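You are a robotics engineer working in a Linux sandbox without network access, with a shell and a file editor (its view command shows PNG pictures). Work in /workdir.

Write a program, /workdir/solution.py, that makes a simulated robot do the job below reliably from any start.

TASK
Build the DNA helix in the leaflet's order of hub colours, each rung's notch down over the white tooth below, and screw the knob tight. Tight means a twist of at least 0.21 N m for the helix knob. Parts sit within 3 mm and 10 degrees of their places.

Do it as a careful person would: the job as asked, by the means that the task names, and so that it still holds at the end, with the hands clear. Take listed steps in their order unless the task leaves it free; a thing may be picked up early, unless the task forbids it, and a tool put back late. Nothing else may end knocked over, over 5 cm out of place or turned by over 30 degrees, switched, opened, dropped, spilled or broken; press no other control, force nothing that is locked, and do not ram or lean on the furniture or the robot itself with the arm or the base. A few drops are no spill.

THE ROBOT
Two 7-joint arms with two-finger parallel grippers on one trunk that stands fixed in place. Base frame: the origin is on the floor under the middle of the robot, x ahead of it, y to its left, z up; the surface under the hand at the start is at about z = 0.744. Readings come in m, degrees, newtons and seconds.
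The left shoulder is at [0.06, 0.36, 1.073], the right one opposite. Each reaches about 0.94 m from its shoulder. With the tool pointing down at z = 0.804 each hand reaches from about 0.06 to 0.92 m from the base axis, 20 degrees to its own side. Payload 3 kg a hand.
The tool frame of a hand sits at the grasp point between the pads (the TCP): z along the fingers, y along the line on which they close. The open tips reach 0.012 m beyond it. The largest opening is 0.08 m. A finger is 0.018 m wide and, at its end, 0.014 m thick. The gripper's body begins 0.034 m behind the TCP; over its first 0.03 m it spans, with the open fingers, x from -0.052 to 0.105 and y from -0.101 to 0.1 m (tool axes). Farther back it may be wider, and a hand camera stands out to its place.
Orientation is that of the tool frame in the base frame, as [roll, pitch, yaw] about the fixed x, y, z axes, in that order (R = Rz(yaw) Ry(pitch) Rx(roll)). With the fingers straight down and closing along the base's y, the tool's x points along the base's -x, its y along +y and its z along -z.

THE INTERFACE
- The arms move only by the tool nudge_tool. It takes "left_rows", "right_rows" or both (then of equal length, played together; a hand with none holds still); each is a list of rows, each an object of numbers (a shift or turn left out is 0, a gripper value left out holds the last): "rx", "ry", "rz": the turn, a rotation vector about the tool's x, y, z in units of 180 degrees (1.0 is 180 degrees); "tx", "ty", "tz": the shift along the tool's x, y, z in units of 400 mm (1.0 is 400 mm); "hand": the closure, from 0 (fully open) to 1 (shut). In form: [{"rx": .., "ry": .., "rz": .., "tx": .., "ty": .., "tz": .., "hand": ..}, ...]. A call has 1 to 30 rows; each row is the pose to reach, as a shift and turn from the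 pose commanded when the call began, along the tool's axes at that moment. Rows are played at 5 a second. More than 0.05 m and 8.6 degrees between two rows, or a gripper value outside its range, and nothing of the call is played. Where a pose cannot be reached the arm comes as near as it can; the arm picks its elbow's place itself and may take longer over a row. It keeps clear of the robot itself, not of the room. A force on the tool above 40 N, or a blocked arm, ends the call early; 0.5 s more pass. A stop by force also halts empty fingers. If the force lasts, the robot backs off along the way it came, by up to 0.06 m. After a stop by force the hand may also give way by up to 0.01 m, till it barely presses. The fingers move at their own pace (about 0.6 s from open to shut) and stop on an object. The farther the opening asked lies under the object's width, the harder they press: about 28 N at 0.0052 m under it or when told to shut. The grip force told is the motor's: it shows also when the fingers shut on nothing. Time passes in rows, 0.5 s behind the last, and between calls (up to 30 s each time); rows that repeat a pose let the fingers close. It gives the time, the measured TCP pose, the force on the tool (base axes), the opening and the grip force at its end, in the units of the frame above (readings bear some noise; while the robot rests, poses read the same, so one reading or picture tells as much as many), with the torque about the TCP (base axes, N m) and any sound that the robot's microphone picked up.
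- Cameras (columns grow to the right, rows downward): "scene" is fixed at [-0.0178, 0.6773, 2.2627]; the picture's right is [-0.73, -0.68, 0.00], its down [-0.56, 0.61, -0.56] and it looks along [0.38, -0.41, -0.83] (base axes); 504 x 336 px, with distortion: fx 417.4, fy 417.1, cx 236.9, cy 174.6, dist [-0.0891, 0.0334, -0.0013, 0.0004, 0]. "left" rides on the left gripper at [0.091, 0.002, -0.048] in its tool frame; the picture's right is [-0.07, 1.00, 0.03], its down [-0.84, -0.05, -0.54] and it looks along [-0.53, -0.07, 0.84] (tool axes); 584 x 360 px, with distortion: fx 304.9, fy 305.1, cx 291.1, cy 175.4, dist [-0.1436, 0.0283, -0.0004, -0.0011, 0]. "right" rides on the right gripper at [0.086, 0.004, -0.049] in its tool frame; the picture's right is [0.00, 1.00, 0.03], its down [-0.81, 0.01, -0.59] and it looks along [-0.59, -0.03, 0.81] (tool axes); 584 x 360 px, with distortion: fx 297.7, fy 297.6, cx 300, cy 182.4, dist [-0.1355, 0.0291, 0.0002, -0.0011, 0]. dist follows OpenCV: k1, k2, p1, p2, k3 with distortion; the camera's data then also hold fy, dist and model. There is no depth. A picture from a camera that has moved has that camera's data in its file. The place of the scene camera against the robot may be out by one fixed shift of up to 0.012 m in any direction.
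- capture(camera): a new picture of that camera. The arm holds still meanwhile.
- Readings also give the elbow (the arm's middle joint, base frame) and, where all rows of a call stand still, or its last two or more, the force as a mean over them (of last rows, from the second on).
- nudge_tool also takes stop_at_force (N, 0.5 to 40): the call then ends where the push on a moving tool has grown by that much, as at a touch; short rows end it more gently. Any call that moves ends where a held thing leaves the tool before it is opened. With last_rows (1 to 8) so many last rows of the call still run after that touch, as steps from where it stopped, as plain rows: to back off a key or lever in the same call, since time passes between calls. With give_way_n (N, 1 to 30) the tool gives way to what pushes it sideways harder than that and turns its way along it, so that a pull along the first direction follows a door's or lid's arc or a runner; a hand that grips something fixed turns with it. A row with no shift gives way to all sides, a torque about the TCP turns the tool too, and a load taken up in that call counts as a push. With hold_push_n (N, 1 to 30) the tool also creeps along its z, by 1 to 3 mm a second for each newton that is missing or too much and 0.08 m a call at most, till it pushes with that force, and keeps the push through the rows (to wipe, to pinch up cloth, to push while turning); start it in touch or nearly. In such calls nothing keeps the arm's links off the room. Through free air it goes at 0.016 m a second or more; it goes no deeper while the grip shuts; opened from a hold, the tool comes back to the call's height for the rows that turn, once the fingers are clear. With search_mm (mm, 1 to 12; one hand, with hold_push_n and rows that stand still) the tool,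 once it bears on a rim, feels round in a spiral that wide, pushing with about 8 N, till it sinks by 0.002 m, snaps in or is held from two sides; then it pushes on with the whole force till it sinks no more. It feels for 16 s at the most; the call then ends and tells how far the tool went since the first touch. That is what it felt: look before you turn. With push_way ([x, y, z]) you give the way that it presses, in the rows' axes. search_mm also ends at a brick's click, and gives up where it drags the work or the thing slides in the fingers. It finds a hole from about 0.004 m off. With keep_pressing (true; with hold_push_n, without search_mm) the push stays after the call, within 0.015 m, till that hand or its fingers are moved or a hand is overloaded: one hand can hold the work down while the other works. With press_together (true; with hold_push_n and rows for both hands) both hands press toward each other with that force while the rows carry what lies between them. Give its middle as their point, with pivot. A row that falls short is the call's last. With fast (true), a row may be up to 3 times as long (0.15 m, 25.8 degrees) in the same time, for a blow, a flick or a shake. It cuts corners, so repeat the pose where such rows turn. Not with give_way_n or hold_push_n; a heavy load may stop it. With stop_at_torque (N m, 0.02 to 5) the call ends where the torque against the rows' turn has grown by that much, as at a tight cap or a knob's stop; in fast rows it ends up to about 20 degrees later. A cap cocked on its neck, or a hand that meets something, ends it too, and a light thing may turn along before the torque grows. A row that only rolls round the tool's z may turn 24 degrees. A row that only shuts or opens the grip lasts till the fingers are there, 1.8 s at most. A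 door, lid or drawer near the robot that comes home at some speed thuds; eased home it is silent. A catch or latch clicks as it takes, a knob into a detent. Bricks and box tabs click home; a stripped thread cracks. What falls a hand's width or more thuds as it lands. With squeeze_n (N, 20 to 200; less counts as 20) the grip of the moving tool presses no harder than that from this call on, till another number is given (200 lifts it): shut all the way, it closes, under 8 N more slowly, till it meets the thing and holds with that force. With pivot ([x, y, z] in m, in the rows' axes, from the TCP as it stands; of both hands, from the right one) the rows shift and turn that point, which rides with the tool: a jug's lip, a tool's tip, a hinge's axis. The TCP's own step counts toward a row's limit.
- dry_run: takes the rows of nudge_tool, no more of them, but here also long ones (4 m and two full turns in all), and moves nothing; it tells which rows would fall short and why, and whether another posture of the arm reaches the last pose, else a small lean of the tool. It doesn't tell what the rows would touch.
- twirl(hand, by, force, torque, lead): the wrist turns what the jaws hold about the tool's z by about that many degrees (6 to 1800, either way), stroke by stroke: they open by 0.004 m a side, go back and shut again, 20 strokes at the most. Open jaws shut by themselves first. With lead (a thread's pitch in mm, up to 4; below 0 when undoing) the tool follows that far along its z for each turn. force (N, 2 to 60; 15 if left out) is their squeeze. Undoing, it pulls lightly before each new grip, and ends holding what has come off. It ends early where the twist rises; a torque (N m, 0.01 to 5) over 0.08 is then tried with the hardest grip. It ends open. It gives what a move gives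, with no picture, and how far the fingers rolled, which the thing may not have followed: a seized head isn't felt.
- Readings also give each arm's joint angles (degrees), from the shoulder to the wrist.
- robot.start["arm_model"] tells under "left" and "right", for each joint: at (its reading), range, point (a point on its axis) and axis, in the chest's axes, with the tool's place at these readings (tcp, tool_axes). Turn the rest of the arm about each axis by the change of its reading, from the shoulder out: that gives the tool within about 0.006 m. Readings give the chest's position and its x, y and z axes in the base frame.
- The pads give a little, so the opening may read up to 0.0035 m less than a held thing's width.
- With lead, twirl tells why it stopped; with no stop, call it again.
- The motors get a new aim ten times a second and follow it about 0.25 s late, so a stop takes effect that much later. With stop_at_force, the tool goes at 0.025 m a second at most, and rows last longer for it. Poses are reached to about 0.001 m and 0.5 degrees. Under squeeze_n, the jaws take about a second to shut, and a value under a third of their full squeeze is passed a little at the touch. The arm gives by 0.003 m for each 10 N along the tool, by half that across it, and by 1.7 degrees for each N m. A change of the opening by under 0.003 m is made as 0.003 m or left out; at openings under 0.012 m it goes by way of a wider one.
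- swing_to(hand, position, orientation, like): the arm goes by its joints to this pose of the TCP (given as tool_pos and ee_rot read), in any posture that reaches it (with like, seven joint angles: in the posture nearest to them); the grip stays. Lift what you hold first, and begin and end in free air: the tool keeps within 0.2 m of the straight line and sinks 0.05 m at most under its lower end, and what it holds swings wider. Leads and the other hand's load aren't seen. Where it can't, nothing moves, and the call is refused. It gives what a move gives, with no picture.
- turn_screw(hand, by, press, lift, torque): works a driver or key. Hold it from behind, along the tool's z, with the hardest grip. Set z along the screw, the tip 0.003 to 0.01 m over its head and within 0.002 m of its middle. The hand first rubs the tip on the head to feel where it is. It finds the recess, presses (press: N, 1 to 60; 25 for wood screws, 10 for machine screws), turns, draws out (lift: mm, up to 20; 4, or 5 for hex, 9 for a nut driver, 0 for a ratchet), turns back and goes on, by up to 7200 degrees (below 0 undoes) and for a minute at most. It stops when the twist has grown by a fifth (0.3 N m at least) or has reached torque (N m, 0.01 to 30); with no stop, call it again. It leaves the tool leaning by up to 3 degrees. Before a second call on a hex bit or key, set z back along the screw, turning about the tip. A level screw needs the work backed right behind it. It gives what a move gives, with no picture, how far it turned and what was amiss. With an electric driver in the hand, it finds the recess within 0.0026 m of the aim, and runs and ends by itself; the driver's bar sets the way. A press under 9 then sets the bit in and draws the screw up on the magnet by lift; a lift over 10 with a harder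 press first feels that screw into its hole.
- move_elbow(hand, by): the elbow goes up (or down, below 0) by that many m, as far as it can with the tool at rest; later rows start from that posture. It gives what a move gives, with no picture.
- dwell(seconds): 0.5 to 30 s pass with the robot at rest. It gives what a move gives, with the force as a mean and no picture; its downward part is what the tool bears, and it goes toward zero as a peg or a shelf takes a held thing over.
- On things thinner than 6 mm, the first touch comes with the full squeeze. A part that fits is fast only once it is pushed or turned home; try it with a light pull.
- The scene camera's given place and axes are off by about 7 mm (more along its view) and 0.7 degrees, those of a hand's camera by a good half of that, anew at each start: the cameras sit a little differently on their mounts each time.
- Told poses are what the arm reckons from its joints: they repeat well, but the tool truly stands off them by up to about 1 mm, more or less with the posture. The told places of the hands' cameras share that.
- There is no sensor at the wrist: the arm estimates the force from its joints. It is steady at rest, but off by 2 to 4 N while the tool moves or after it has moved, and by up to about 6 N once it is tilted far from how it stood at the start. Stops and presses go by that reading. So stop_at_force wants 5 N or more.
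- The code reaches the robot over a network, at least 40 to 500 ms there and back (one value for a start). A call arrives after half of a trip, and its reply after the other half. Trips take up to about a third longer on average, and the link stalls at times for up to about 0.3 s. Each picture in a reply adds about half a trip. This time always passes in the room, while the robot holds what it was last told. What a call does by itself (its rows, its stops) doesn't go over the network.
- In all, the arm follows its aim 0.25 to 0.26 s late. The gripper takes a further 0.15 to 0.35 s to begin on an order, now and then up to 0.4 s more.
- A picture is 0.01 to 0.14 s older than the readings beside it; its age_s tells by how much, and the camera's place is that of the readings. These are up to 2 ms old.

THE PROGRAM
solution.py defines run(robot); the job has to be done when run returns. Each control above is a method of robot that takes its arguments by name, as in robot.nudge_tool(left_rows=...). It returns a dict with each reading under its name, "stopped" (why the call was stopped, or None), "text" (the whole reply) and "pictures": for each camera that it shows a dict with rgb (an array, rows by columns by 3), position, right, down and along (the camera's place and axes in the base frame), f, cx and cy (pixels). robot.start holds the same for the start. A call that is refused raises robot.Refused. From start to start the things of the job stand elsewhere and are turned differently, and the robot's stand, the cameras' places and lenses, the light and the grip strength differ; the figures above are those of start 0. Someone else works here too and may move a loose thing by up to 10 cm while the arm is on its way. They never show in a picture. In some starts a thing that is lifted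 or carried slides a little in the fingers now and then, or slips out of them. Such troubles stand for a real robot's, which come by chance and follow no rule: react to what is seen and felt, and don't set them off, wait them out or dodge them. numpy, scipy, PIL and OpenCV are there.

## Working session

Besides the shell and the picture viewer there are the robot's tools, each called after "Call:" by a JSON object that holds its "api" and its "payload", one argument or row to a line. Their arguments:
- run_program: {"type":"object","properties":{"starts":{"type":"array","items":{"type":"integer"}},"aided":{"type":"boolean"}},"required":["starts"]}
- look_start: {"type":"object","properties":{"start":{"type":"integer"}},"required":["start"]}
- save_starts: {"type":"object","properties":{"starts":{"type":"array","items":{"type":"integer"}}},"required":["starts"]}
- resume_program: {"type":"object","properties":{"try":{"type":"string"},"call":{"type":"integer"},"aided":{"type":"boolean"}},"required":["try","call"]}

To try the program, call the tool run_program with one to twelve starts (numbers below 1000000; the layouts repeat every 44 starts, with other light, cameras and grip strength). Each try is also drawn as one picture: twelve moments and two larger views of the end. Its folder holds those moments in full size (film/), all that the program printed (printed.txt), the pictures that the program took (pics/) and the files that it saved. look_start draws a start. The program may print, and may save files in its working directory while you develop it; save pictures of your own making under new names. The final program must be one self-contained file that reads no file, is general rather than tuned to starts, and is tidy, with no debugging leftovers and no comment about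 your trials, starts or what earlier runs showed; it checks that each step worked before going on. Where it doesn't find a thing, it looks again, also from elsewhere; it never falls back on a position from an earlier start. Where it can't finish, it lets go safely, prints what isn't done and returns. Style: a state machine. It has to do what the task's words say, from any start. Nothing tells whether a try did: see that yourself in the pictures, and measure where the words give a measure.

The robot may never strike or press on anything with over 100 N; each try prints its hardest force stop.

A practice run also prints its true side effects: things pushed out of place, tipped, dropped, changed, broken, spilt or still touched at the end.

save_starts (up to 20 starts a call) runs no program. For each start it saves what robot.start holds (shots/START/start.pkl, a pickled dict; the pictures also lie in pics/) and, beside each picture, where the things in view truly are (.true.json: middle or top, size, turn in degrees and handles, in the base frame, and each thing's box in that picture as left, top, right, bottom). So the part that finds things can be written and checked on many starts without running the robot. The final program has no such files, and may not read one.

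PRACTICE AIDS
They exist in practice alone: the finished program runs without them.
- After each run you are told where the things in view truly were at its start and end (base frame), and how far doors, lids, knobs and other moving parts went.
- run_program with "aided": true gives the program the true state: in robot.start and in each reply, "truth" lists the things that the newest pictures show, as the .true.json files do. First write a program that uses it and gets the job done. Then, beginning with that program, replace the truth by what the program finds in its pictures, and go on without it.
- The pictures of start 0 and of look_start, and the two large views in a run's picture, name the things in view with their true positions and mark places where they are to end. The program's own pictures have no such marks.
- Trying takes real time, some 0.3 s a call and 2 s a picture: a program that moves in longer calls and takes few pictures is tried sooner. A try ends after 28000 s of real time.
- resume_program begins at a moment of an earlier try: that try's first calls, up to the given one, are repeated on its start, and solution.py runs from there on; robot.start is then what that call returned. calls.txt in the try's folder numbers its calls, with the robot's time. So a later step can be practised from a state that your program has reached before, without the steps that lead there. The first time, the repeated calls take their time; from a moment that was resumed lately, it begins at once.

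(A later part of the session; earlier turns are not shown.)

```bash
cd /workdir && sed -n 1,330p src/p2_vision.py
```

```text
# ---------------------------------------------------------------------------- shapes
# A part is convex. Its tone names what marks it out in a picture; without one it only hides.
Part = namedtuple("Part", "points tone")


def drum(radius, low, high, tone=None):
    ring = heading(np.arange(0.0, 360.0, 6.0)) * radius
    return Part(np.vstack([ring + UP * low, ring + UP * high]), tone)


def block(xs, ys, zs, tone=None):
    return Part(np.array(list(product(xs, ys, zs)), float), tone)


@lru_cache
def rung_parts(colour):
    """The hub, the two bars, the two caps, the hub's top face and hole, the tooth and the notch."""
    across, heights = (-BAR_HALF, BAR_HALF), (BAR_LOW, BAR_HIGH)
    tooth = drum(0.003, HUB_HEIGHT, HUB_HEIGHT + TOOTH_HEIGHT).points
    return [drum(HUB_RADIUS, 0.0, HUB_HEIGHT, colour),
            block((-BAR_END, -BAR_ROOT), across, heights, colour),
            block((BAR_ROOT, BAR_END), across, heights, PARTNER[colour]),
            *(block((side * BAR_END, side * RUNG_HALF), (-CAP_HALF, CAP_HALF), (0.001, 0.014))
              for side in (-1, 1)),
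            drum(HUB_RADIUS, HUB_HEIGHT, HUB_HEIGHT, "any"),
            drum(HOLE_RADIUS, HUB_HEIGHT, HUB_HEIGHT, "dark"),
            Part(tooth + heading(NOTCH + TWIST) * TOOTH_ORBIT, None),
            block((-0.004, 0.004), (-HUB_RADIUS, -0.012), (0.0, HUB_HEIGHT))]


BASE_PARTS = [drum(BASE_RADIUS, 0.0, BASE_HEIGHT, "black")]
ROD_PARTS = [drum(ROD_RADIUS, COLLAR_TOP, ROD_TOP, "any")]
STAND_PARTS = BASE_PARTS + ROD_PARTS + [drum(HUB_RADIUS, COLLAR_TOP, COLLAR_TOP, "any")]
KNOB_PARTS = [drum(HEAD_RADIUS, STEM_HEIGHT, KNOB_HEIGHT - 0.001, "black"),
              drum(STEM_RADIUS, 0.0, STEM_HEIGHT, "black")]
TRAY_PARTS = [block((-TRAY_HALF[0], TRAY_HALF[0]), (-TRAY_HALF[1], TRAY_HALF[1]),
                    (0.0, TRAY_RIM), "tan")]


def parts_of(thing):
    """The thing's parts in the level frame at its place."""
    if thing.colour:
        return rung_parts(thing.colour)
    rest = Thing(np.zeros(3), lean=thing.lean).frame
    return [Part(rest(part.points), part.tone) for part in KNOB_PARTS]


def finger_parts(opening, margin):
    """The two fingers in the tool's frame."""
    inner = opening / 2 - margin
    tips = block((-0.009 - margin, 0.009 + margin), (inner, inner + 0.014 + 2 * margin),
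                 (0.012 + margin,)).points
    roots = block((-0.012 - margin, 0.012 + margin), (inner, inner + 0.03 + 2 * margin),
                  (-0.04,)).points
    return [Part(np.vstack([tips, roots]) * (1, side, 1), None) for side in (-1, 1)]


def moved(parts, frame):
    """The parts as mere screens, put in this frame."""
    return [Part(frame(part.points), None) for part in parts]


# ---------------------------------------------------------------------------- pictures
def told_frame(picture):
    axes = np.array([picture["right"], picture["down"], picture["along"]], float).T
    return Frame(Rotation.from_matrix(axes).as_matrix(), np.array(picture["position"], float))


class View:
    """A picture with the place of its camera. What the screens hide reads as NaN."""

    def __init__(self, picture, frame, cast, screens=()):
        self.picture, self.frame, self.cast = picture, frame, cast
        self.focal = np.array([picture["f"], picture.get("fy", picture["f"])])
        self.centre = np.array([picture["cx"], picture["cy"]])
        self.dist = np.array(picture.get("dist", np.zeros(5)), float)
        self.blind = np.zeros(picture["rgb"].shape[:2], np.uint8)
        for screen in screens:
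            hull = cv2.convexHull(np.round(self.project(screen.points)).astype(np.int32))
            cv2.fillConvexPoly(self.blind, hull, 1)

    @property
    def rgb(self):
        return (self.picture["rgb"] / self.cast).astype(np.float32)

    def project(self, points, frame=None):
        local = (frame or self.frame).inverse()(points)
        depth = np.maximum(local[..., 2], 0.01)
        x, y = local[..., 0] / depth, local[..., 1] / depth
        k1, k2, p1, p2, k3 = self.dist
        r2 = np.minimum(x * x + y * y, 3.0)
        gain = 1 + r2 * (k1 + r2 * (k2 + r2 * k3))
        bent = np.stack([x * (gain + 2 * p1 * y) + p2 * (r2 + 2 * x * x),
                         y * (gain + 2 * p2 * x) + p1 * (r2 + 2 * y * y)], axis=-1)
        return np.clip(bent * self.focal + self.centre, -1e4, 1e4)

    def on_level(self, pixel, z):
        """The point at height z that this pixel shows."""
        bent = ((np.asarray(pixel, float) - self.centre) / self.focal).reshape(1, 1, 2)
        flat = cv2.undistortPoints(bent, np.eye(3), self.dist).ravel()
        ray = self.frame.R @ np.append(flat, 1.0)
        return self.frame.p + ray * (z - self.frame.p[2]) / ray[2]

    @cached_property
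    def tones(self):
        """For each tone a picture that rises by about 1 from the background to the thing."""
        smooth = cv2.GaussianBlur(self.rgb, (0, 0), 0.6)
        smooth[self.blind > 0] = np.nan
        total = smooth.sum(axis=2) + 15.0
        red, green, blue = np.moveaxis(smooth, 2, 0) / total
        chroma = (red - green) / np.sqrt(2) + 1j * (red + green - 2 * blue) / np.sqrt(6)
        tones = {"dark": -2.0 * np.log(total), "vivid": np.abs(chroma) / 0.25}
        for colour, hue in HUE.items():
            tint = chroma * np.exp(-1j * np.radians(hue))
            tones[colour] = np.clip(tint.real - 1.2 * np.abs(tint.imag), 0.0, None) / 0.22
        tan = (chroma * np.exp(-1j * np.radians(TRAY_HUE))).real
        tones["tan"] = np.clip(tan, 0.0, 0.07) / 0.05
        tones["black"] = tones["dark"] - 0.4 * tones["tan"]
        tones["any"] = np.dstack([tones["dark"], 4 * chroma.real, 4 * chroma.imag])
        return {name: layer.astype(np.float32) for name, layer in tones.items()}

    def read(self, tone, pixels):
        pixels = pixels.astype(np.float32)
        return cv2.remap(self.tones[tone], pixels[..., 0], pixels[..., 1], cv2.INTER_LINEAR,
                         borderValue=np.nan)

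    def sample(self, tone, points):
        return self.read(tone, self.project(points))

    def paint(self, colour, points):
        """From 0 to 1, how surely each point shows in this colour."""
        return np.clip((self.sample(colour, points) - 0.4) / 0.2, 0.0, 1.0)

    def shows(self, point):
        return bool(np.isfinite(self.sample("dark", np.reshape(point, (1, 1, 3)))))


def level_grid(middle, half_x, half_y, step):
    """Points of a level patch, rows along x and columns along y."""
    xs, ys = np.meshgrid(np.arange(-half_x, half_x, step), np.arange(-half_y, half_y, step),
                         indexing="ij")
    return middle + np.stack([xs, ys, np.zeros_like(xs)], axis=-1)


def colour_cast(views, grid):
    """The tint of the grey table, which is the least warm of the large things in this patch."""
    rgb = np.array([cv2.remap(cv2.blur(view.rgb, (7, 7)), view.project(grid).astype(np.float32),
                              None, cv2.INTER_NEAREST) for view in views])
    rgb = rgb[np.isfinite([view.sample("dark", grid) for view in views]) & (rgb.min(axis=3) > 30)]
    tints = rgb / rgb.mean(axis=1, keepdims=True)
    cast = tints[np.argsort(tints[:, 0] - tints[:, 2])[len(tints) // 4]]
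    for _ in range(5):
        cast = tints[np.linalg.norm(tints - cast, axis=1) < 0.06].mean(axis=0)
    return cast


def mean_seen(layers, least=1):
    """The mean of the layers without what is hidden, made up with zeros to this many."""
    return np.nansum(layers, axis=0) / np.maximum(np.isfinite(layers).sum(axis=0), least)


def peaks(score, floor, apart):
    """Indices of the local maxima above the floor, best first."""
    crest = cv2.dilate(score, np.ones((apart, apart), np.uint8))
    found = np.argwhere((score >= crest) & (score > floor))
    return sorted(map(tuple, found), key=lambda index: -score[index])


# ---------------------------------------------------------------------------- outline fitting
SWELL = 0.6
LONG_REACHES = (7, 5, 3, 2, 1.5)
Fit = namedtuple("Fit", "frame support seen")


def outline(view, frame, parts, screens):
    """Yields tone, points (in the thing's frame) and outward picture normals along the parts'
    outlines, without the stretches that lie behind another part, merge with one of the same
    tone, or meet a screen. A flat part is a marking on top, which hides nothing."""
    solids = [frame(part.points) for part in parts] + [screen.points for screen in screens]
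    tones = [part.tone for part in parts] + [None] * len(screens)
    marking = [np.ptp(part.points[:, 2]) == 0 for part in parts] + [False] * len(screens)
    depths = [np.linalg.norm(points.mean(axis=0) - view.frame.p) for points in solids[:len(parts)]]
    depths += [0.0] * len(screens)
    flats = [view.project(points) for points in solids]
    rings = [cv2.convexHull(flat.astype(np.float32), returnPoints=False)[:, 0] for flat in flats]
    walls = []
    for flat, ring in zip(flats, rings):
        sides = np.roll(flat[ring], -1, axis=0) - flat[ring]
        lengths = np.linalg.norm(sides, axis=1) + 1e-9
        walls.append((flat[ring], sides[:, ::-1] * (1, -1) / lengths[:, None], lengths))
    for index, part in enumerate(parts):
        if part.tone is None:
            continue
        _, normals, lengths = walls[index]
        ends = np.cumsum(lengths)
        marks = np.linspace(0.0, ends[-1], int(np.clip(ends[-1] / 2, 8, 400)), endpoint=False)
        side = np.searchsorted(ends, marks, side="right")
        corners = part.points[rings[index]]
        left = ((ends[side] - marks) / lengths[side])[:, None]
        points = corners[side] * left + np.roll(corners, -1, axis=0)[side] * (1 - left)
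        pixels = view.project(frame(points))
        depth = np.linalg.norm(frame(points) - view.frame.p, axis=1)
        free = np.ones(len(points), bool)
        for other, (starts, outward, _) in enumerate(walls):
            if other == index or marking[other] or marking[index] and tones[other]:
                continue
            outside = np.max(pixels @ outward.T - np.sum(starts * outward, axis=1), axis=1)
            if tones[other] == part.tone or marking[index] or other >= len(parts):
                free &= outside > 1.0
            else:
                free &= (outside > -2.0) | (depth < depths[other])
        if free.any():
            yield part.tone, points[free], normals[side][free]


def edges(view, tone, pixels, normals, reach):
    """Where the tone falls off along each normal: the offset in pixels, whether there is such
    an edge, and whether the place shows in the picture at all."""
    steps = np.arange(-reach - 1.5, reach + 1.6, 0.5)
    profile = view.read(tone, pixels[:, None] + steps[:, None] * normals[:, None])
    fall = profile[:, :-4] - profile[:, 4:]
    if tone == "any":
        fall = np.linalg.norm(fall, axis=2)
    visible = np.isfinite(fall).all(axis=1)
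    fall = np.nan_to_num(fall)
    steps = steps[2:-2]
    crest = (fall[:, 1:-1] >= fall[:, :-2]) & (fall[:, 1:-1] > fall[:, 2:])
    merit = crest * fall[:, 1:-1] * np.exp(-0.5 * (steps[1:-1] / reach) ** 2)
    best = np.argmax(merit, axis=1)
    before, peak, after = (fall[np.arange(len(fall)), best + shift] for shift in range(3))
    bend = np.maximum(2 * peak - before - after, 1e-6)
    offset = steps[best + 1] + 0.25 * np.clip((after - before) / bend, -1, 1)
    return offset, visible & (merit.max(axis=1) > 0.12), visible


def nudged(frame, change):
    """The frame after a small shift (m) and turn (degrees) along its own x, y, z."""
    return frame @ placed(change[:3], change[5], change[4], change[3])


def fit_outline(views, parts, frame, spread, screens=(), reaches=(5, 3, 2, 1.5, 1.5)):
    """Moves the frame till the parts' outlines lie on the edges in the views. The spread says
    how far it may be off along and about its x, y and z. Blur makes a thing look a little larger
    or smaller all round, which is fitted too. Support is the share of the outline in view that
    found its edge."""
    spread = np.append(spread, SWELL)
    change = np.zeros(7)
    support = seen = 0
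    for reach in reaches:
        now = nudged(frame, change * spread)
        probes = [nudged(frame, (change + 0.01 * axis) * spread) for axis in np.eye(6, 7)]
        slopes, offsets, seen = [np.zeros((0, 7))], [np.zeros(0)], 0
        for view in views:
            for tone, points, normals in outline(view, now, parts, screens):
                pixels = view.project(now(points))
                offset, found, visible = edges(view, tone, pixels + normals * SWELL * change[6],
                                               normals, reach)
                slope = [np.sum((view.project(probe(points)) - pixels) * normals, axis=1) / 0.01
                         for probe in probes] + [np.full(len(points), SWELL)]
                slopes.append(np.transpose(slope)[found])
                offsets.append(offset[found])
                seen += int(visible.sum())
        slopes, offsets = np.vstack(slopes), np.concatenate(offsets)
        step = np.zeros(7)
        for width in (reach, reach / 2, reach / 3, reach / 3):
            weights = 0.5 / (1 + ((offsets - slopes @ step) / width) ** 2) ** 2
            weighted = slopes.T * weights
            step = np.linalg.solve(weighted @ slopes + np.eye(7), weighted @ offsets - change)
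        change += step
        support = np.sum(np.abs(offsets - slopes @ step) < 1.0) / max(seen, 1)
    return Fit(nudged(frame, change * spread), support, seen)


def fit_thing(views, parts, frame, spread, screens=()):
    """The bars pin a rung down except along their length, so several places are tried."""
    fits = [fit_outline(views, parts, frame @ placed((slide, 0.0, 0.0)), spread, screens)
            for slide in (0.0, 0.005, -0.005)]
    return max(fits, key=lambda fit: fit.support)


def flat_spread(shift, turn):
    return (shift, shift, 0.0, 0.0, 0.0, turn)


def upright(frame, colour=""):
    return Thing(frame.p, bearing(frame.R[:, 0]), colour)


# ---------------------------------------------------------------------------- finding things
YAWS = np.arange(0.0, 360.0, 4.0)


def bar_match(views, hub, colour):
    """For each of the YAWS, from 0 to 1, how well a rung's two bars show around this point."""
    spokes = heading(YAWS)[:, None] * np.linspace(0.021, 0.044, 8)[:, None]
    own, other = (mean_seen(np.hstack([view.paint(tone, hub + side * spokes) for view in views]).T, 8)
                  for tone, side in ((colour, -1), (PARTNER[colour], 1)))
    return gaussian_filter1d(np.sqrt(own * other), 1.5, mode="wrap")


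def find_rungs(view, middle, half_x, half_y, ground, support=0.5):
    """The rungs within this patch, taken to lie flat; ground(p) is the floor's point under p."""
    grid = level_grid(middle + UP * BAR_HIGH, half_x, half_y, 0.002)
    disc = cv2.getStructuringElement(cv2.MORPH_ELLIPSE, (15, 15)).astype(np.float32)
    hints = []
    for colour in HUE:
        filled = cv2.filter2D(np.nan_to_num(view.paint(colour, grid)), -1, disc / disc.sum())
        for index in peaks(cv2.GaussianBlur(filled, (0, 0), 1.0), 0.55, 9):
            bars = bar_match([view], grid[index], colour)
            if bars.max() > 0.35:
                hints.append((bars.max() + filled[index], colour,
                              placed(ground(grid[index]), YAWS[np.argmax(bars)])))
    rungs = []
    for _, colour, frame in sorted(hints, key=lambda hint: -hint[0]):
        fit = fit_thing([view], rung_parts(colour), frame @ placed((0.003, 0.0, 0.0)),
                        flat_spread(0.005, 8.0))
        rung = upright(fit.frame, colour)
        if fit.support > support and not any(map(rung.is_like, rungs)):
            rungs.append(rung)
    return rungs


def lettering(views, rung):
    """Above zero if the views show white letters on the side taken for the rung's top, and
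    none on the other side."""
    frame, evidence = rung.frame, 0.0
    for view in views:
        facing = unit(view.frame.p - frame.p) @ frame.R[:, 2]
```

```bash
cd /workdir && cat dev.py off.py res.py; cat tmp/q6.py; ls runs | tail -14; df -h . | tail -1
```

```text
# ======================= development logging only (never part of the final file)
import pickle, time, traceback, inspect, builtins
np.set_printoptions(precision=4, suppress=True, linewidth=200)
_log = open('log.txt', 'w'); _T = {'truth': [], 'n': 0, 'job': None, 'clock': 0, 'state': ''}
def L(*a):
    _log.write(f"[{_T['n']} {_T['clock']:.0f}s] " + ' '.join(str(x) for x in a) + '\n'); _log.flush()
def print(*a):
    e = __import__('sys').exc_info()[1]
    if e and not isinstance(e, Trouble): L('EXC', traceback.format_exc())
    L('PRINT', *a); builtins.print(f"[{_T['n']}]", *a)
def near_truth(p, name='helix rung'):
    T = [t for t in _T['truth'] if t['name'] == name]
    return min(T, key=lambda t: np.linalg.norm(np.array(t['centre']) - p - UP * .009)) if T else None
def brief(t): return None if t is None else f"{t['centre']} yaw {t['yaw']} tilt {t['tilt']} z {t['foot_top_z']}"
class Spy:
    def __init__(s, r): s.r = r; s.start = r.start; s.Refused = r.Refused
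    def __getattr__(s, name):
        def f(**k):
            rep = getattr(s.r, name)(**k); _T['n'] += 1
            if rep.get('truth'):
                old = {(t['name'], tuple(t['centre'])) for t in _T['truth']}
                _T['truth'] = rep['truth']
            _T['clock'] = rep.get('clock', _T['clock'])
            if name == 'capture':
                _T['pic'] = _T.get('pic', 0) + 1; L('  capture', k['camera'], _T['pic'])
                if _T['job']:
                    d = _plain(_T['job']); d.update(pic=rep['pictures'][k['camera']], hand=k['camera'], state=_T['state'], who=[f.function for f in inspect.stack()[1:9]])
                    pickle.dump(d, open(f"cap_{_T['n']:04d}_{_T['state']}_{k['camera']}.pkl", 'wb'))
            else:
                h = k.get('hand') or ('left' if 'left_rows' in k else 'right')
                o = {a: b for a, b in k.items() if not a.endswith('rows')}
                L('   ', name[:5], h[0], len(k.get(h + '_rows', [])), o, rep[h + '_tool_pos'], rep[h + '_ee_rot'], 'F', rep[h + '_wrist_force'], 'T', rep[h + '_torque'], 'op', rep[h + '_opening'], 'J', [round(x) for x in rep[h + '_joint angles']], ('STOP ' + rep['stopped'][:90]) if rep['stopped'] else '', [(t['yaw']) for n in ('helix knob', 'helix stand') for t in _T['truth'] if t['name'] == n] if _T['state'] == 'tighten' else '')
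                extra = [l for l in rep['text'].split('\n') if l and not l.startswith(('left', 'right', 'clock', 'chest', 'truth'))]
                if extra and (name != 'nudge_tool' or any(w in rep['text'] for w in ('sound', 'short', 'heard', 'sank'))): L('     TEXT', ' | '.join(extra)[:500])
            return rep
        return f
def spy_on(owner, name, after):
    real = owner[name] if isinstance(owner, dict) else getattr(owner, name)
    def f(*a, **k):
        r = real(*a, **k)
        try: after(r, *a, **k)
        except Exception: L('logfail', name, traceback.format_exc(limit=2))
        return r
    if isinstance(owner, dict): owner[name] = f
    else: setattr(owner, name, f)
def _state(name):
    real = getattr(Job, name)
    def f(self):
        _T['job'] = self; _T['state'] = name; L('STATE', name, 'level', len(self.room.stack))
        try: pickle.dump(_plain(self), open(f"st_{_T['n']:04d}_{name}.pkl", 'wb'))
        except Exception: L('nopickle', traceback.format_exc(limit=1))
        return real(self)
    setattr(Job, name, f)
def _enc(v):
    if isinstance(v, State): return ('State', v.name)
    if isinstance(v, Arm): return ('Arm', v.side)
    if isinstance(v, Frame): return ('Frame', v.R, v.p)
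    if isinstance(v, Pose): return ('Pose', v.p, v.yaw, v.tilt, v.roll)
    if isinstance(v, Thing): return ('Thing', {k: _enc(x) for k, x in v.__dict__.items()})
    if isinstance(v, Grip): return ('Grip', {k: _enc(x) for k, x in v.__dict__.items()})
    if isinstance(v, Room): return ('Room', {k: _enc(x) for k, x in v.__dict__.items()})
    if isinstance(v, (list, deque)): return [_enc(x) for x in v]
    return v
def _plain(job):
    return {'job': {k: _enc(v) for k, v in job.__dict__.items() if k not in ('arms', 'survey_shots')},
            'arms': [{k: _enc(v) for k, v in a.__dict__.items() if k not in ('robot', 'readings')} for a in job.arms],
            'readings': {k: v for k, v in job.arms[0].readings.items() if k.startswith(('left_', 'right_', 'chest'))}, 'truth': _T['truth']}
for _s in State:
    if hasattr(Job, _s.name.lower()): _state(_s.name.lower())
G = globals()
def _stock(r, job, shots):
    R = job.room
    L('stock', r, len(R.rungs), 'rungs', len(R.trays), 'trays; stand', R.stand and R.stand.p, 'knob', R.knob and R.knob.p, 'true', brief(near_truth(np.zeros(3), 'helix knob')))
spy_on(Job, 'take_stock', _stock)
spy_on(Job, 'feel_table', lambda r, job, arm: L('table', arm.side, round(r, 4), brief(near_truth(np.zeros(3), 'helix stand'))))
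spy_on(G, 'fit_mounts', lambda r, s: L('mount', r and [f.p for f in r], Counter(x[0] for x in s)))
spy_on(G, 'read_header', lambda r, *a: L('header', r and (''.join(c[0] for c in r[0]), r[1].p)))
spy_on(G, 'find_tooth', lambda r, v, foot: L('tooth', r, len(v), foot, brief(near_truth(foot, 'helix stand'))))
spy_on(G, 'rod_offset', lambda r, *a: L('rod', r[0], r[1] if r[1] is None else round(r[1] * 1000, 2)))
for _n in ('look_at_rung', 'look_at_knob'): spy_on(Job, _n, lambda r, job, t: L('close', r.colour, r.p, round(r.yaw, 1), round(r.lean), round(r.roll), 'true', brief(near_truth(r.p, 'helix rung' if r.colour else 'helix knob'))))
spy_on(Job, 'pick_up', lambda r, job, arm, g, t: L('pick', r, arm.side, 'w', g.width, 'tilt', g.local.tilt, 'op', g.opening, 'cost', round(g.cost, 2), 'true', brief(near_truth(t.p + UP * .05, 'helix rung' if t.colour else 'helix knob'))))
def _fit(r, views, parts, frame, spread, screens=()):
    who = inspect.stack()[2].function
    if who != 'find_rungs':
        d = frame.inverse() @ r.frame
        L('fit', who, 'd', (d.p * 1000).round(1), Rotation.from_matrix(d.R).as_rotvec(degrees=True).round(1), 'sup', round(r.support, 2), r.seen, '| at', r.frame.p, round(bearing(r.frame.R[:, 0]), 1), 'true', brief(near_truth(r.frame.p, 'helix knob' if len(parts) == 2 else 'helix rung')))
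spy_on(G, 'fit_thing', _fit)
spy_on(G, 'find_threaded', lambda r, v, g, f: L('found_threaded', r, bar_match(v, g.p + UP * BAR_HIGH, g.colour).max()))
def _thr(r, views, goal, foot):
    d = goal.frame.inverse() @ r.frame
    L('threaded', goal.colour, len(views), round(r.support, 2), r.seen, d and ((d.p * 1000).round(1), Rotation.from_matrix(d.R).as_rotvec(degrees=True).round(1)), 'true', brief(near_truth(goal.p)), 'goal yaw', round(wrap(goal.yaw), 1))
spy_on(G, 'fit_threaded', _thr)
def _lost(r, arm):
    if arm.held is not None and not r and not _T.get('lost'): _T['lost'] = 1; L('LOST', arm.held.name, arm.reading('opening'))
    if r: _T['lost'] = 0
spy_on(Arm, 'holds', _lost)
def _odd(r, job, shots):
    for t in _T['truth']:
        if t['name'] in ('helix rung', 'helix knob', 'helix stand') and t['tilt']: L('ODD', t['name'], brief(t))
spy_on(Job, 'take_stock', _odd)
spy_on(Job, 'tighten', lambda r, job: L('twist', job.twists, brief(near_truth(np.zeros(3), 'helix knob')), brief(near_truth(np.zeros(3), 'helix stand'))))
spy_on(Job, 'run_down', lambda r, job: L('rundown', brief(near_truth(np.zeros(3), 'helix knob')), brief(near_truth(np.zeros(3), 'helix stand'))))
spy_on(Job, 'check_knob', lambda r, job: L('knobgap', round(job.knob_gap * 1000, 2), r, brief(near_truth(np.zeros(3), 'helix knob'))))
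spy_on(Job, 'feel_in', lambda r, job, st, d, sp, n: L('feel_in', n, r, (turned(st.yaw).T @ (job.placer.aim.p - st.p) / sp)[:2].round()))
spy_on(G, 'rung_as_it_lies', lambda r, v, h: L('lies', len(v), round(r[0], 2), r[1].middle, round(r[1].yaw), round(r[1].lean, 1), round(r[1].roll, 1), 'letters', round(lettering(v, r[1]), 2)))
spy_on(Job, 'plan_righting', lambda r, j, k: L('righting', r and (r.arm.side, round(r.grip.on(r.thing).tilt), round(r.grip.on(r.target).tilt), round(r.target.lean + r.target.roll), r.grip.local.p)))
spy_on(Job, 'untangle', lambda r, j, a: L('UNTANGLE', a.side))
_run = run
def run(robot):
    t0 = time.process_time()
    try: _run(Spy(robot))
    except Exception: L(traceback.format_exc()); builtins.print(traceback.format_exc()[-150:])
    L('END cpu', round(time.process_time() - t0), 'MB', __import__('resource').getrusage(0).ru_maxrss // 1024); builtins.print('calls', _T['n'], 'clock', _T['clock'])
# offline: rebuild a Job from a pickled state
exec(open('/workdir/vt.py').read())
def _dec(v, arms=None):
    if isinstance(v, list): return [_dec(x, arms) for x in v]
    if isinstance(v, tuple) and v and isinstance(v[0], str):
        k = v[0]
        if k == 'Arm': return arms[v[1] == 'right']
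        if k == 'State': return State[v[1]]
        if k == 'Frame': return Frame(v[1], v[2])
        if k == 'Pose': return Pose(*v[1:])
        if k in ('Thing', 'Grip', 'Room'): return globals()[k](**{a: _dec(b, arms) for a, b in v[1].items()})
    return v
def load_job(path):
    d = pickle.load(open(path, 'rb'))
    job = Job.__new__(Job); arms = [Arm.__new__(Arm), Arm.__new__(Arm)]
    for a, s in zip(arms, d['arms']):
        a.failed_poses = []; a.__dict__.update({k: _dec(v, arms) for k, v in s.items()}); a.readings = d['readings']
    job.wary = False; job.lost_at = None; job.missed_at = []; job.looked_in_vain = []
    job.__dict__.update({k: _dec(v, arms) for k, v in d['job'].items()}); job.arms = arms; job.truth = d['truth']
    return job
from PIL import Image
def load_shot(job, path, opening=0.08):
    pic = json.load(open(path[:-4] + '.json')); pic['rgb'] = np.array(Image.open(path).convert('RGB'))
    arm = job.arms['right' in os.path.basename(path)]
    tool = told_frame(pic) @ arm.mount.inverse()
    return arm, (pic, moved(finger_parts(opening, 0.006), tool))
def load_view(job, path, screens=(), opening=0.08):
    arm, shot = load_shot(job, path, opening); return arm.develop(shot, screens)

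def load_cap(path):
    job = load_job(path); d = pickle.load(open(path, 'rb'))
    arm = job.arms[d['hand'] == 'right']; job.who = d['who']; job.n = int(os.path.basename(path)[4:8])
    shot = (d['pic'], moved(finger_parts(float(arm.reading('opening')), 0.006), arm.tool()))
    return job, arm, shot
def caps(run, pat='*'): return sorted(glob.glob(f'/workdir/runs/{run}/cap_*_{pat}.pkl'))
def near_truth(job, p, name='helix rung'):
    T = [t for t in job.truth if t['name'] == name]
    return min(T, key=lambda t: np.linalg.norm(np.array(t['centre']) - p - UP * .009)) if T else None
# res.py RUN CALL STATE [extra.py]: builds a dev solution.py that goes on from a pickled state
import sys,subprocess,glob
run,call,state=sys.argv[1],int(sys.argv[2]),sys.argv[3]
import os; at=int(os.environ.get("AT",call)); f=glob.glob(f"/workdir/runs/{run}*/st_{call:04d}_{state}.pkl")[0]; call=at
blob=open(f,'rb').read()
src=open('/workdir/off.py').read(); dec=src[src.index('def _dec'):src.index('def load_job')]
code=dec+f'''
_BLOB={blob!r}
def _resumed(robot):
    d = pickle.loads(_BLOB); _T['n'] = {call}; _T['truth'] = d['truth']
    arms = [Arm.__new__(Arm), Arm.__new__(Arm)]; readings = dict(d['readings']); readings.update({{k: v for k, v in robot.start.items() if k.startswith(('left_', 'right_', 'chest'))}})
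    for a, s in zip(arms, d['arms']):
        a.failed_poses = []; a.__dict__.update({{k: _dec(v, arms) for k, v in s.items()}}); a.readings = readings; a.robot = robot
    real = Crew.__init__; Crew.__init__ = lambda s, r: None
    job = Job(robot); Crew.__init__ = real; job.missed_at = []; job.lost_at = None
    job.__dict__.update({{k: _dec(v, arms) for k, v in d['job'].items()}}); job.arms = arms
    return job
def _go(job): job.run(State['{state.upper()}'])
def _run(robot): _go(_resumed(robot))
'''
if len(sys.argv)>4: code+=open(sys.argv[4]).read()
open('/workdir/tmp/extra.py','w').write(code)
subprocess.run(['/workdir/mk.sh','dev','/workdir/tmp/extra.py'])
print(f.split('/')[3],call)
exec(open('/workdir/off.py').read())
fs=[f for f in caps('035_start30') if 655<int(os.path.basename(f)[4:8])<=681]
L=[load_cap(f) for f in fs]; views=[a.develop(s) for j,a,s in L]; job=L[-1][0]; goal=job.place_of(6)
top = goal.p + UP * HUB_HEIGHT + 0.011 * heading(YAWS)[None]
ims=[]
for (j,a,s),v in zip(L,views):
    u=v.project(goal.p); px=np.round(v.project(top[0])).astype(int); rgb=np.median(v.rgb[px[:,1],px[:,0]],axis=0); r,g,b=rgb/(rgb.sum()+15); c=(r-g)/2**.5+1j*(r+g-2*b)/6**.5
    print(a.side,a.cast,rgb.round(),round(abs(c),3),round(np.degrees(np.angle(c))),np.nanmean(v.paint('green',top)).round(2))
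    ims.append(draw(v,[],2,(max(u[0]-110,0),max(u[1]-90,0),u[0]+110,u[1]+90),g=1))
tile(ims,3,'/workdir/tmp/g1.png')
034_start36
034_start38
035_start107
035_start125
035_start26
035_start30
035_start34
035_start36
035_start38
035_start39
035_start40
035_start41
035_start43
035_start99
/dev/vda        252G  7.3G   74G   9% /
```

```bash
cd /workdir && sed -n 330,640p src/p2_vision.py
```

```text
        facing = unit(view.frame.p - frame.p) @ frame.R[:, 2]
        marks = []
        for side, tone in ((-1, rung.colour), (1, PARTNER[rung.colour])):
            middle = np.array([side * 0.033, 0.0005, BAR_HIGH if facing > 0 else BAR_LOW])
            face = frame(level_grid(middle, 0.0115, 0.003, 0.001))
            paint = np.mean(view.sample(tone, face) + view.sample("dark", face), axis=1)
            if tone != "yellow" and np.isfinite(paint).all():
                marks.append(min(paint[:5].max(), paint[-5:].max()) - paint[6:-6].min())
        evidence += (facing - np.clip(facing, -0.3, 0.3)) * (max(marks, default=0.6) - 0.6)
    return evidence


def rung_as_it_lies(views, hint):
    """(support, rung) at about the hint's place, however it leans or has rolled."""
    middles = np.array([level_grid(hint.middle + UP * rise, 0.018, 0.018, 0.003)
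                        for rise in np.arange(0.0, 0.025, 0.004)]).reshape(-1, 1, 3)
    spine, best = np.linspace(0.017, 0.047, 8)[:, None], (-1.0,)
    for yaw, lean in product(hint.yaw + np.arange(-12, 13, 4), np.arange(-25, 26, 5)):
        along = turned(yaw, lean)[:, 0]
        score = mean_seen([np.minimum(view.sample(tone, middles + along * stretch), 0.9).T
                           for view in views
                           for tone, stretch in ((hint.colour, -spine), (hint.colour, spine - 0.032),
                                                 (PARTNER[hint.colour], spine))]).mean(axis=0)
        best = max(best, (score.max(), yaw, lean, np.argmax(score)))
    _, yaw, lean, index = best
    parts = [Part(part.points - UP * HUB_HEIGHT / 2, part.tone)
             for part in rung_parts(hint.colour)[:-2]]
    spread = (0.003, 0.003, 0.003, 15.0, 4.0, 4.0)
    fits = [fit_outline(views, parts, placed(middles[index, 0], yaw, lean, roll), spread,
                        reaches=LONG_REACHES) for roll in range(-80, 81, 20)]
    fit = fit_outline(views, parts, max(fits, key=lambda fit: fit.support).frame, spread)
    yaw, lean, roll = Rotation.from_matrix(fit.frame.R).as_euler("ZYX", degrees=True)
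    rung = Thing(hint.p, yaw, hint.colour, lean, roll).around(fit.frame.p)
    return fit.support, replace(rung, roll=wrap(roll + 180.0 * (lettering(views, rung) < 0)))


def fit_threaded(views, rung, foot):
    """The fit of a rung on the rod, which may be down at its place or up on the tooth."""
    rod = moved([drum(ROD_RADIUS, rung.p[2] - foot[2] + HUB_HEIGHT, ROD_TOP)], placed(foot))
    fits = [fit_outline(views, parts_of(rung), placed(rung.p + UP * lift, rung.yaw),
                        (0.0004, 0.0004, 0.003, 1.5, 1.5, 3.0), rod) for lift in (0.0, 0.0035)]
    return max(fits, key=lambda fit: fit.support)


def find_threaded(views, goal, foot):
    """The rung of the goal's colour that is on the rod at about its height, however turned."""
    bars = bar_match(views, goal.p + UP * BAR_HIGH, goal.colour)
    top = goal.p + UP * HUB_HEIGHT + 0.011 * heading(YAWS)[None]
    hub = mean_seen(np.ravel([view.paint(goal.colour, top) for view in views]))
    fit = fit_threaded(views, replace(goal, yaw=YAWS[np.argmax(bars)]), foot)
    if bars.max() > 0.45 and hub > 0.5 and fit.support > 0.3:
        return upright(fit.frame, goal.colour)
    return None


def best_fitting(views, parts, hints, support):
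    """Of the hints (score, place), the places where this round thing fits, the best first."""
    fits = [(score, fit_outline(views, parts, placed(place), flat_spread(0.005, 0.0),
                                reaches=LONG_REACHES)) for score, place in hints[:15]]
    fits.sort(key=lambda item: -item[0] * item[1].support ** 2)
    return [fit.frame.p for _, fit in fits if fit.support > support]


def find_stands(views, middle, half_x, half_y, stack):
    """Places of the stand, the likeliest first. It is known by the near half of its dark rim,
    which the stack (parts in the stand's frame) does not hide."""
    grid = level_grid(middle, half_x, half_y, 0.004)
    rims = []
    for view, way in product(views, heading(np.arange(0.0, 360.0, 15.0))):
        inside, outside = (grid + UP * 0.6 * BASE_HEIGHT + way * (BASE_RADIUS + more)
                           for more in (-0.003, 0.011))
        rim = np.tanh(view.sample("black", inside) - view.sample("black", outside))
        rim -= view.sample("vivid", inside) > 0.5
        rims.append(np.where((view.frame.p - inside) @ way > -0.03, rim, np.nan))
    score = cv2.GaussianBlur(mean_seen(rims, 16), (0, 0), 0.8)
    hints = [(score[index], grid[index]) for index in peaks(score, 0.4, 15)]
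    return best_fitting(views, BASE_PARTS + stack, hints, 0.15)


def find_knobs(views, middle, half_x, half_y, support):
    """Places of the knob, a dark spot with light on most sides, the likeliest first."""
    grid, lift = level_grid(middle, half_x, half_y, 0.003), UP * 0.7 * KNOB_HEIGHT
    disc = cv2.getStructuringElement(cv2.MORPH_ELLIPSE, (9, 9))
    scores = []
    for view in views:
        black = view.sample("black", grid + lift) - 3.0 * (view.sample("vivid", grid + lift) > 0.5)
        seen, total = (cv2.filter2D(np.float32(layer), -1, disc / disc.sum())
                       for layer in (np.isfinite(black), np.nan_to_num(black)))
        around = [view.sample("black", grid + lift + way * (KNOB_RADIUS + 0.01))
                  for way in heading(np.arange(0.0, 360.0, 30.0))]
        contrast = total / np.where(seen > 0.6, seen, np.nan) - around
        scores.append(np.sort(contrast, axis=0)[2:7].mean(axis=0))
    score = cv2.GaussianBlur(mean_seen(scores), (0, 0), 1.0)
    hints = [(score[index], grid[index]) for index in peaks(score, 0.4, 9)]
    return best_fitting(views, KNOB_PARTS, hints, support)


def knob_as_it_lies(views, place):
    """(support, knob) at about this place: upright, on its head, on its rim or on its side."""
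    options = []
    for lean, yaw in ((0.0, 0.0), (180.0, 0.0), *product((FALLEN_LEAN, 90.0), range(0, 360, 40))):
        fit = fit_outline(views, parts_of(Thing(place, lean=lean)), placed(place, yaw),
                          flat_spread(0.005, 15.0), reaches=LONG_REACHES)
        options.append((fit.support + 0.08 * (lean == 0), replace(upright(fit.frame), lean=lean)))
    return max(options, key=lambda option: option[0])


def find_trays(views, middle, half_x, half_y):
    """The trays on the table at the middle's height."""
    step = 0.004
    length, width = (2 * half / step for half in TRAY_HALF)
    hints = []
    for yaw in np.arange(0.0, 180.0, 4.0):
        reach = np.hypot(half_x, half_y)
        grid = placed(middle + UP * TRAY_RIM, yaw)(level_grid(np.zeros(3), reach, reach, step))
        tan = mean_seen(np.sign([view.sample("tan", grid) - 0.45 for view in views]))
        inner, edge, outer = (cv2.boxFilter(tan, -1, (round(width + grow), round(length + grow)),
                                            normalize=False) for grow in (-8, 0, 8))
        score = (2 * edge - inner - outer) / (16 * (length + width))
        hints += [(score[index], placed(grid[index] - UP * TRAY_RIM, yaw))
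                  for index in peaks(score, 0.45, 25)]
    trays = []
    for _, frame in sorted(hints, key=lambda hint: -hint[0]):
        if len(trays) < 2 and all(gap(tray.p, frame.p) > 0.2 for tray in trays):
            trays.append(upright(fit_outline(views, TRAY_PARTS, frame,
                                             flat_spread(0.01, 3.0)).frame))
    return trays


def find_tooth(views, foot):
    """The yaw of the bare stand, from the white tooth on its collar; None if none stands out."""
    yaws = np.arange(0.0, 360.0)
    orbits = TOOTH_ORBIT + np.linspace(-0.002, 0.002, 5)[:, None, None]
    scores = []
    for view in views:
        frame = fit_outline([view], STAND_PARTS, placed(foot), (0.002, 0.002, 0.001, 0, 0, 0)).frame
        ring = frame(heading(yaws + NOTCH) * orbits + UP * (COLLAR_TOP + TOOTH_HEIGHT / 2))
        light = gaussian_filter1d(-view.sample("dark", ring).mean(axis=0) / 2, 5.0, mode="wrap")
        sight = unit((frame.p - view.frame.p) * (1, 1, 0))
        spokes = ring[2] - frame.p
        light[(spokes @ sight > 0) & (np.abs(np.cross(spokes, sight)[:, 2]) < 0.006)] = np.nan
        beside = np.fmax(np.roll(light, 30), np.roll(light, -30))
        scores.append(light - beside)
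    score = gaussian_filter1d(mean_seen(scores, 2), 3.0, mode="wrap")
    best = np.argmax(score)
    rival = score[np.abs(wrap(yaws - yaws[best])) > 30].max()
    return wrap(yaws[best]) if score[best] > max(0.08, 2.5 * rival) else None


def rod_offset(view, foot, low):
    """The level direction across the line of sight, and how far the rod (above the height low)
    stands off the foot in that direction; None for that if its two edges do not show."""
    across = unit(np.cross(UP, foot - view.frame.p))
    step = 0.0002
    shifts = np.arange(-0.012, 0.012, step)
    heights = np.linspace(max(low, ROD_TOP - 0.08), ROD_TOP - 0.003, 50)
    points = foot + shifts[:, None] * across + heights[:, None, None] * UP
    pixel = gap(foot, view.frame.p) / view.focal[0]
    edge = np.linalg.norm(view.sample("any", points + across * pixel / 2)
                          - view.sample("any", points - across * pixel / 2), axis=2)
    rows = np.isfinite(edge).all(axis=1)
    if rows.sum() < 8:
        return across, None
    profile = np.tanh(edge[rows] / 0.3).mean(axis=0)
    radius = round(ROD_RADIUS / step)
    beyond = np.maximum(np.roll(profile, radius + 12), np.roll(profile, -radius - 12))
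    score = np.sqrt(np.roll(profile, radius) * np.roll(profile, -radius)) - beyond / 2
    score[np.abs(shifts) > 0.005] = 0.0
    return across, shifts[np.argmax(score)] if score.max() > 0.08 else None


def fit_mounts(sightings):
    """From (camera number, view, rung) for many views: how each of the two cameras truly sits
    against the place that its views assume. None if the views are too few or disagree."""
    hubs, rows = [], []
    for camera, view, rung in sightings:
        same = [number for number, hub in enumerate(hubs)
                if hub.colour == rung.colour and gap(hub.p, rung.p) < 0.025]
        if not same:
            hubs.append(rung)
        rows.append((camera, view, same[0] if same else len(hubs) - 1,
                     view.project(rung.p + UP * HUB_HEIGHT)))
    if min(sum(row[0] == camera for row in rows) for camera in (0, 1)) < 10:
        return None
    tops = np.array([hub.p for hub in hubs]) + UP * HUB_HEIGHT

    def fixes(guess):
        return [nudged(placed(np.zeros(3)), change * np.repeat((0.003, 0.3), 3))
                for change in guess[:12].reshape(2, 6)]

    def misses(guess):
        places = tops + 0.01 * guess[13:].reshape(-1, 2) @ np.eye(2, 3) + UP * 0.001 * guess[12]
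        fix = fixes(guess)
        return np.concatenate([view.project(places[number], view.frame @ fix[camera]) - pixel
                               for camera, view, number, pixel in rows])

    guess = np.zeros(13 + 2 * len(hubs))
    for loss in ("soft_l1", "cauchy"):
        guess = least_squares(lambda guess: np.append(misses(guess) / 0.5, guess[:13]),
                              guess, loss=loss).x
    return fixes(guess) if np.median(np.abs(misses(guess))) < 0.7 else None


# ---------------------------------------------------------------------------- the leaflet
def find_header(view, stand):
    """The frame of the leaflet's top line: a long dark ridge, level, somewhere behind the
    stand. Its x points away from the reader. None if no such line shows."""
    step = 0.002
    middle = stand + (0.32, 0.0, HEADER_HEIGHT)
    grid = level_grid(middle, 0.3, 0.5, step)
    above, on, below = (cv2.blur(view.sample("dark", grid + UP * rise), (3, 1))
                        for rise in (0.007, 0.0, -0.007))
    ridge = np.clip(np.nan_to_num(on - np.maximum(above, below)), -0.1, 0.5)
    centre = (ridge.shape[1] / 2, ridge.shape[0] / 2)
    best = (0.12, None)
    for yaw in np.arange(-35.0, 35.0, 0.5):
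        level = cv2.warpAffine(ridge, cv2.getRotationMatrix2D(centre, -yaw, 1.0), ridge.shape[::-1])
        score = cv2.blur(level, (int(0.8 * SHEET_WIDTH / step), 3))
        index = np.unravel_index(np.argmax(score), score.shape)
        if score[index] > best[0]:
            best = (score[index], placed(middle, yaw) @ placed(grid[index] - middle))
    return best[1]


# Bold capitals in hundredths of an em: the advance, then strokes as x, y, x, y, ...
GLYPHS = {
    "B": (72, (14, 6, 14, 66, 50, 66, 58, 53, 48, 38, 14, 38, 50, 37, 60, 21, 50, 6, 14, 6)),
    "D": (72, (14, 6, 14, 66, 45, 66, 58, 53, 60, 36, 58, 19, 45, 6, 14, 6)),
    "E": (67, (56, 66, 14, 66, 14, 6, 57, 6), (14, 37, 53, 37)),
    "G": (78, (63, 54, 52, 66, 28, 66, 13, 50, 13, 22, 28, 6, 50, 6, 65, 14, 65, 32, 46, 32)),
    "L": (61, (14, 66, 14, 6, 53, 6)),
    "N": (72, (14, 6, 14, 66, 58, 6, 58, 66)),
    "O": (78, (28, 6, 12, 22, 12, 50, 28, 66, 50, 66, 66, 50, 66, 22, 50, 6, 28, 6)),
    "R": (72, (14, 6, 14, 66, 50, 66, 59, 52, 48, 37, 14, 37), (42, 35, 61, 6)),
    "U": (72, (14, 66, 14, 20, 26, 6, 46, 6, 58, 20, 58, 66)),
    "W": (94, (9, 66, 25, 6, 47, 66, 69, 6, 85, 66)),
    "Y": (67, (11, 66, 33, 32, 56, 66), (33, 32, 33, 6)),
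}
SPACE = 28


@lru_cache
def word_picture(word):
    """The word between two spaces at 16 pixels an em, blurred, and its advance in pixels."""
    advance = SPACE + sum(GLYPHS[letter][0] for letter in word)
    ink = np.zeros((100, advance + SPACE), np.uint8)
    pen = SPACE
    for letter in word:
        width, *strokes = GLYPHS[letter]
        lines = [np.reshape(stroke, (-1, 2)) + (pen, 14) for stroke in strokes]
        cv2.polylines(ink, [line.astype(np.int32) for line in lines], False, 255, 13)
        pen += width
    small = cv2.resize(ink[::-1].astype(np.float32), None, fx=0.16, fy=0.16,
                       interpolation=cv2.INTER_AREA)
    small = cv2.GaussianBlur(small, (0, 0), 1.8)
    return small - small.mean(axis=1, keepdims=True), round(advance * 0.16)


def best_wording(strip, counts):
    """The order of these colour words that fits the end of the strip best: (score, order,
    the column where the last word ends)."""
    level = gaussian_filter1d(strip, 40.0, axis=1)
    matches = {}
    for colour in counts:
        picture, advance = word_picture(colour.upper())
        match = cv2.matchTemplate(strip - level, picture, cv2.TM_CCOEFF_NORMED).max(axis=0)
        matches[colour] = np.pad(match * advance, (0, picture.shape[1] - 1))

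    @lru_cache(maxsize=None)
    def tail(left):
        """For each column, the score of the words left if they begin there, and the first."""
        if not left:
            ink = cv2.blur(strip[6:-6].mean(axis=0)[None] - strip.min(axis=0), (25, 1))[0]
            return -150.0 * np.roll(ink, -17) / max(np.percentile(ink, 75), 0.05), None
        options = []
        for colour in sorted(set(left)):
            index = left.index(colour)
            rest = tail(left[:index] + left[index + 1:])[0]
            advance = word_picture(colour.upper())[1]
            rest = np.pad(maximum_filter1d(rest, 3)[advance:], (0, advance), constant_values=-1e4)
            options.append(matches[colour] + rest)
        return np.max(options, axis=0), np.array(sorted(set(left)))[np.argmax(options, axis=0)]

    left = sorted(counts.elements())
    score = tail(tuple(left))[0]
    column, order = int(np.argmax(score)), []
    while left:
        order.append(str(tail(tuple(left))[1][column]))
        left.remove(order[-1])
        column += word_picture(order[-1].upper())[1] - 1
        column += int(np.argmax(tail(tuple(left))[0][column:column + 3]))
    return score.max(), tuple(order), column


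def read_header(view, header, counts):
    """The colours that the top line lists, and the frame at the sheet's middle on that line.
    None if the words match badly or are partly hidden."""
    readings = []
    for scale in np.arange(0.955, 1.05, 0.015):
        step = scale * LETTER_SIZE / 16
        along, down = np.meshgrid(np.arange(0.3, -0.3, -step), np.arange(-9.5, 10) * step)
        points = np.stack([np.zeros_like(along), along, -down], axis=-1)
        dark = view.sample("dark", (header @ placed(np.zeros(3), 0.0, SHEET_LEAN))(points))
        score, order, end = best_wording(np.nan_to_num(dark - dark.min(axis=0)), counts)
        length = sum(word_picture(colour.upper())[1] for colour in order)
        whole = np.isfinite(dark[:, max(end - length, 0):end + 40]).all()
        readings.append((score / length, order, along[0, end], whole))
    match, order, end, whole = max(readings)
    if match < 0.6 or not whole:
        return None
    return order, header @ placed((0.0, end + HEADER_END, 0.0))
```

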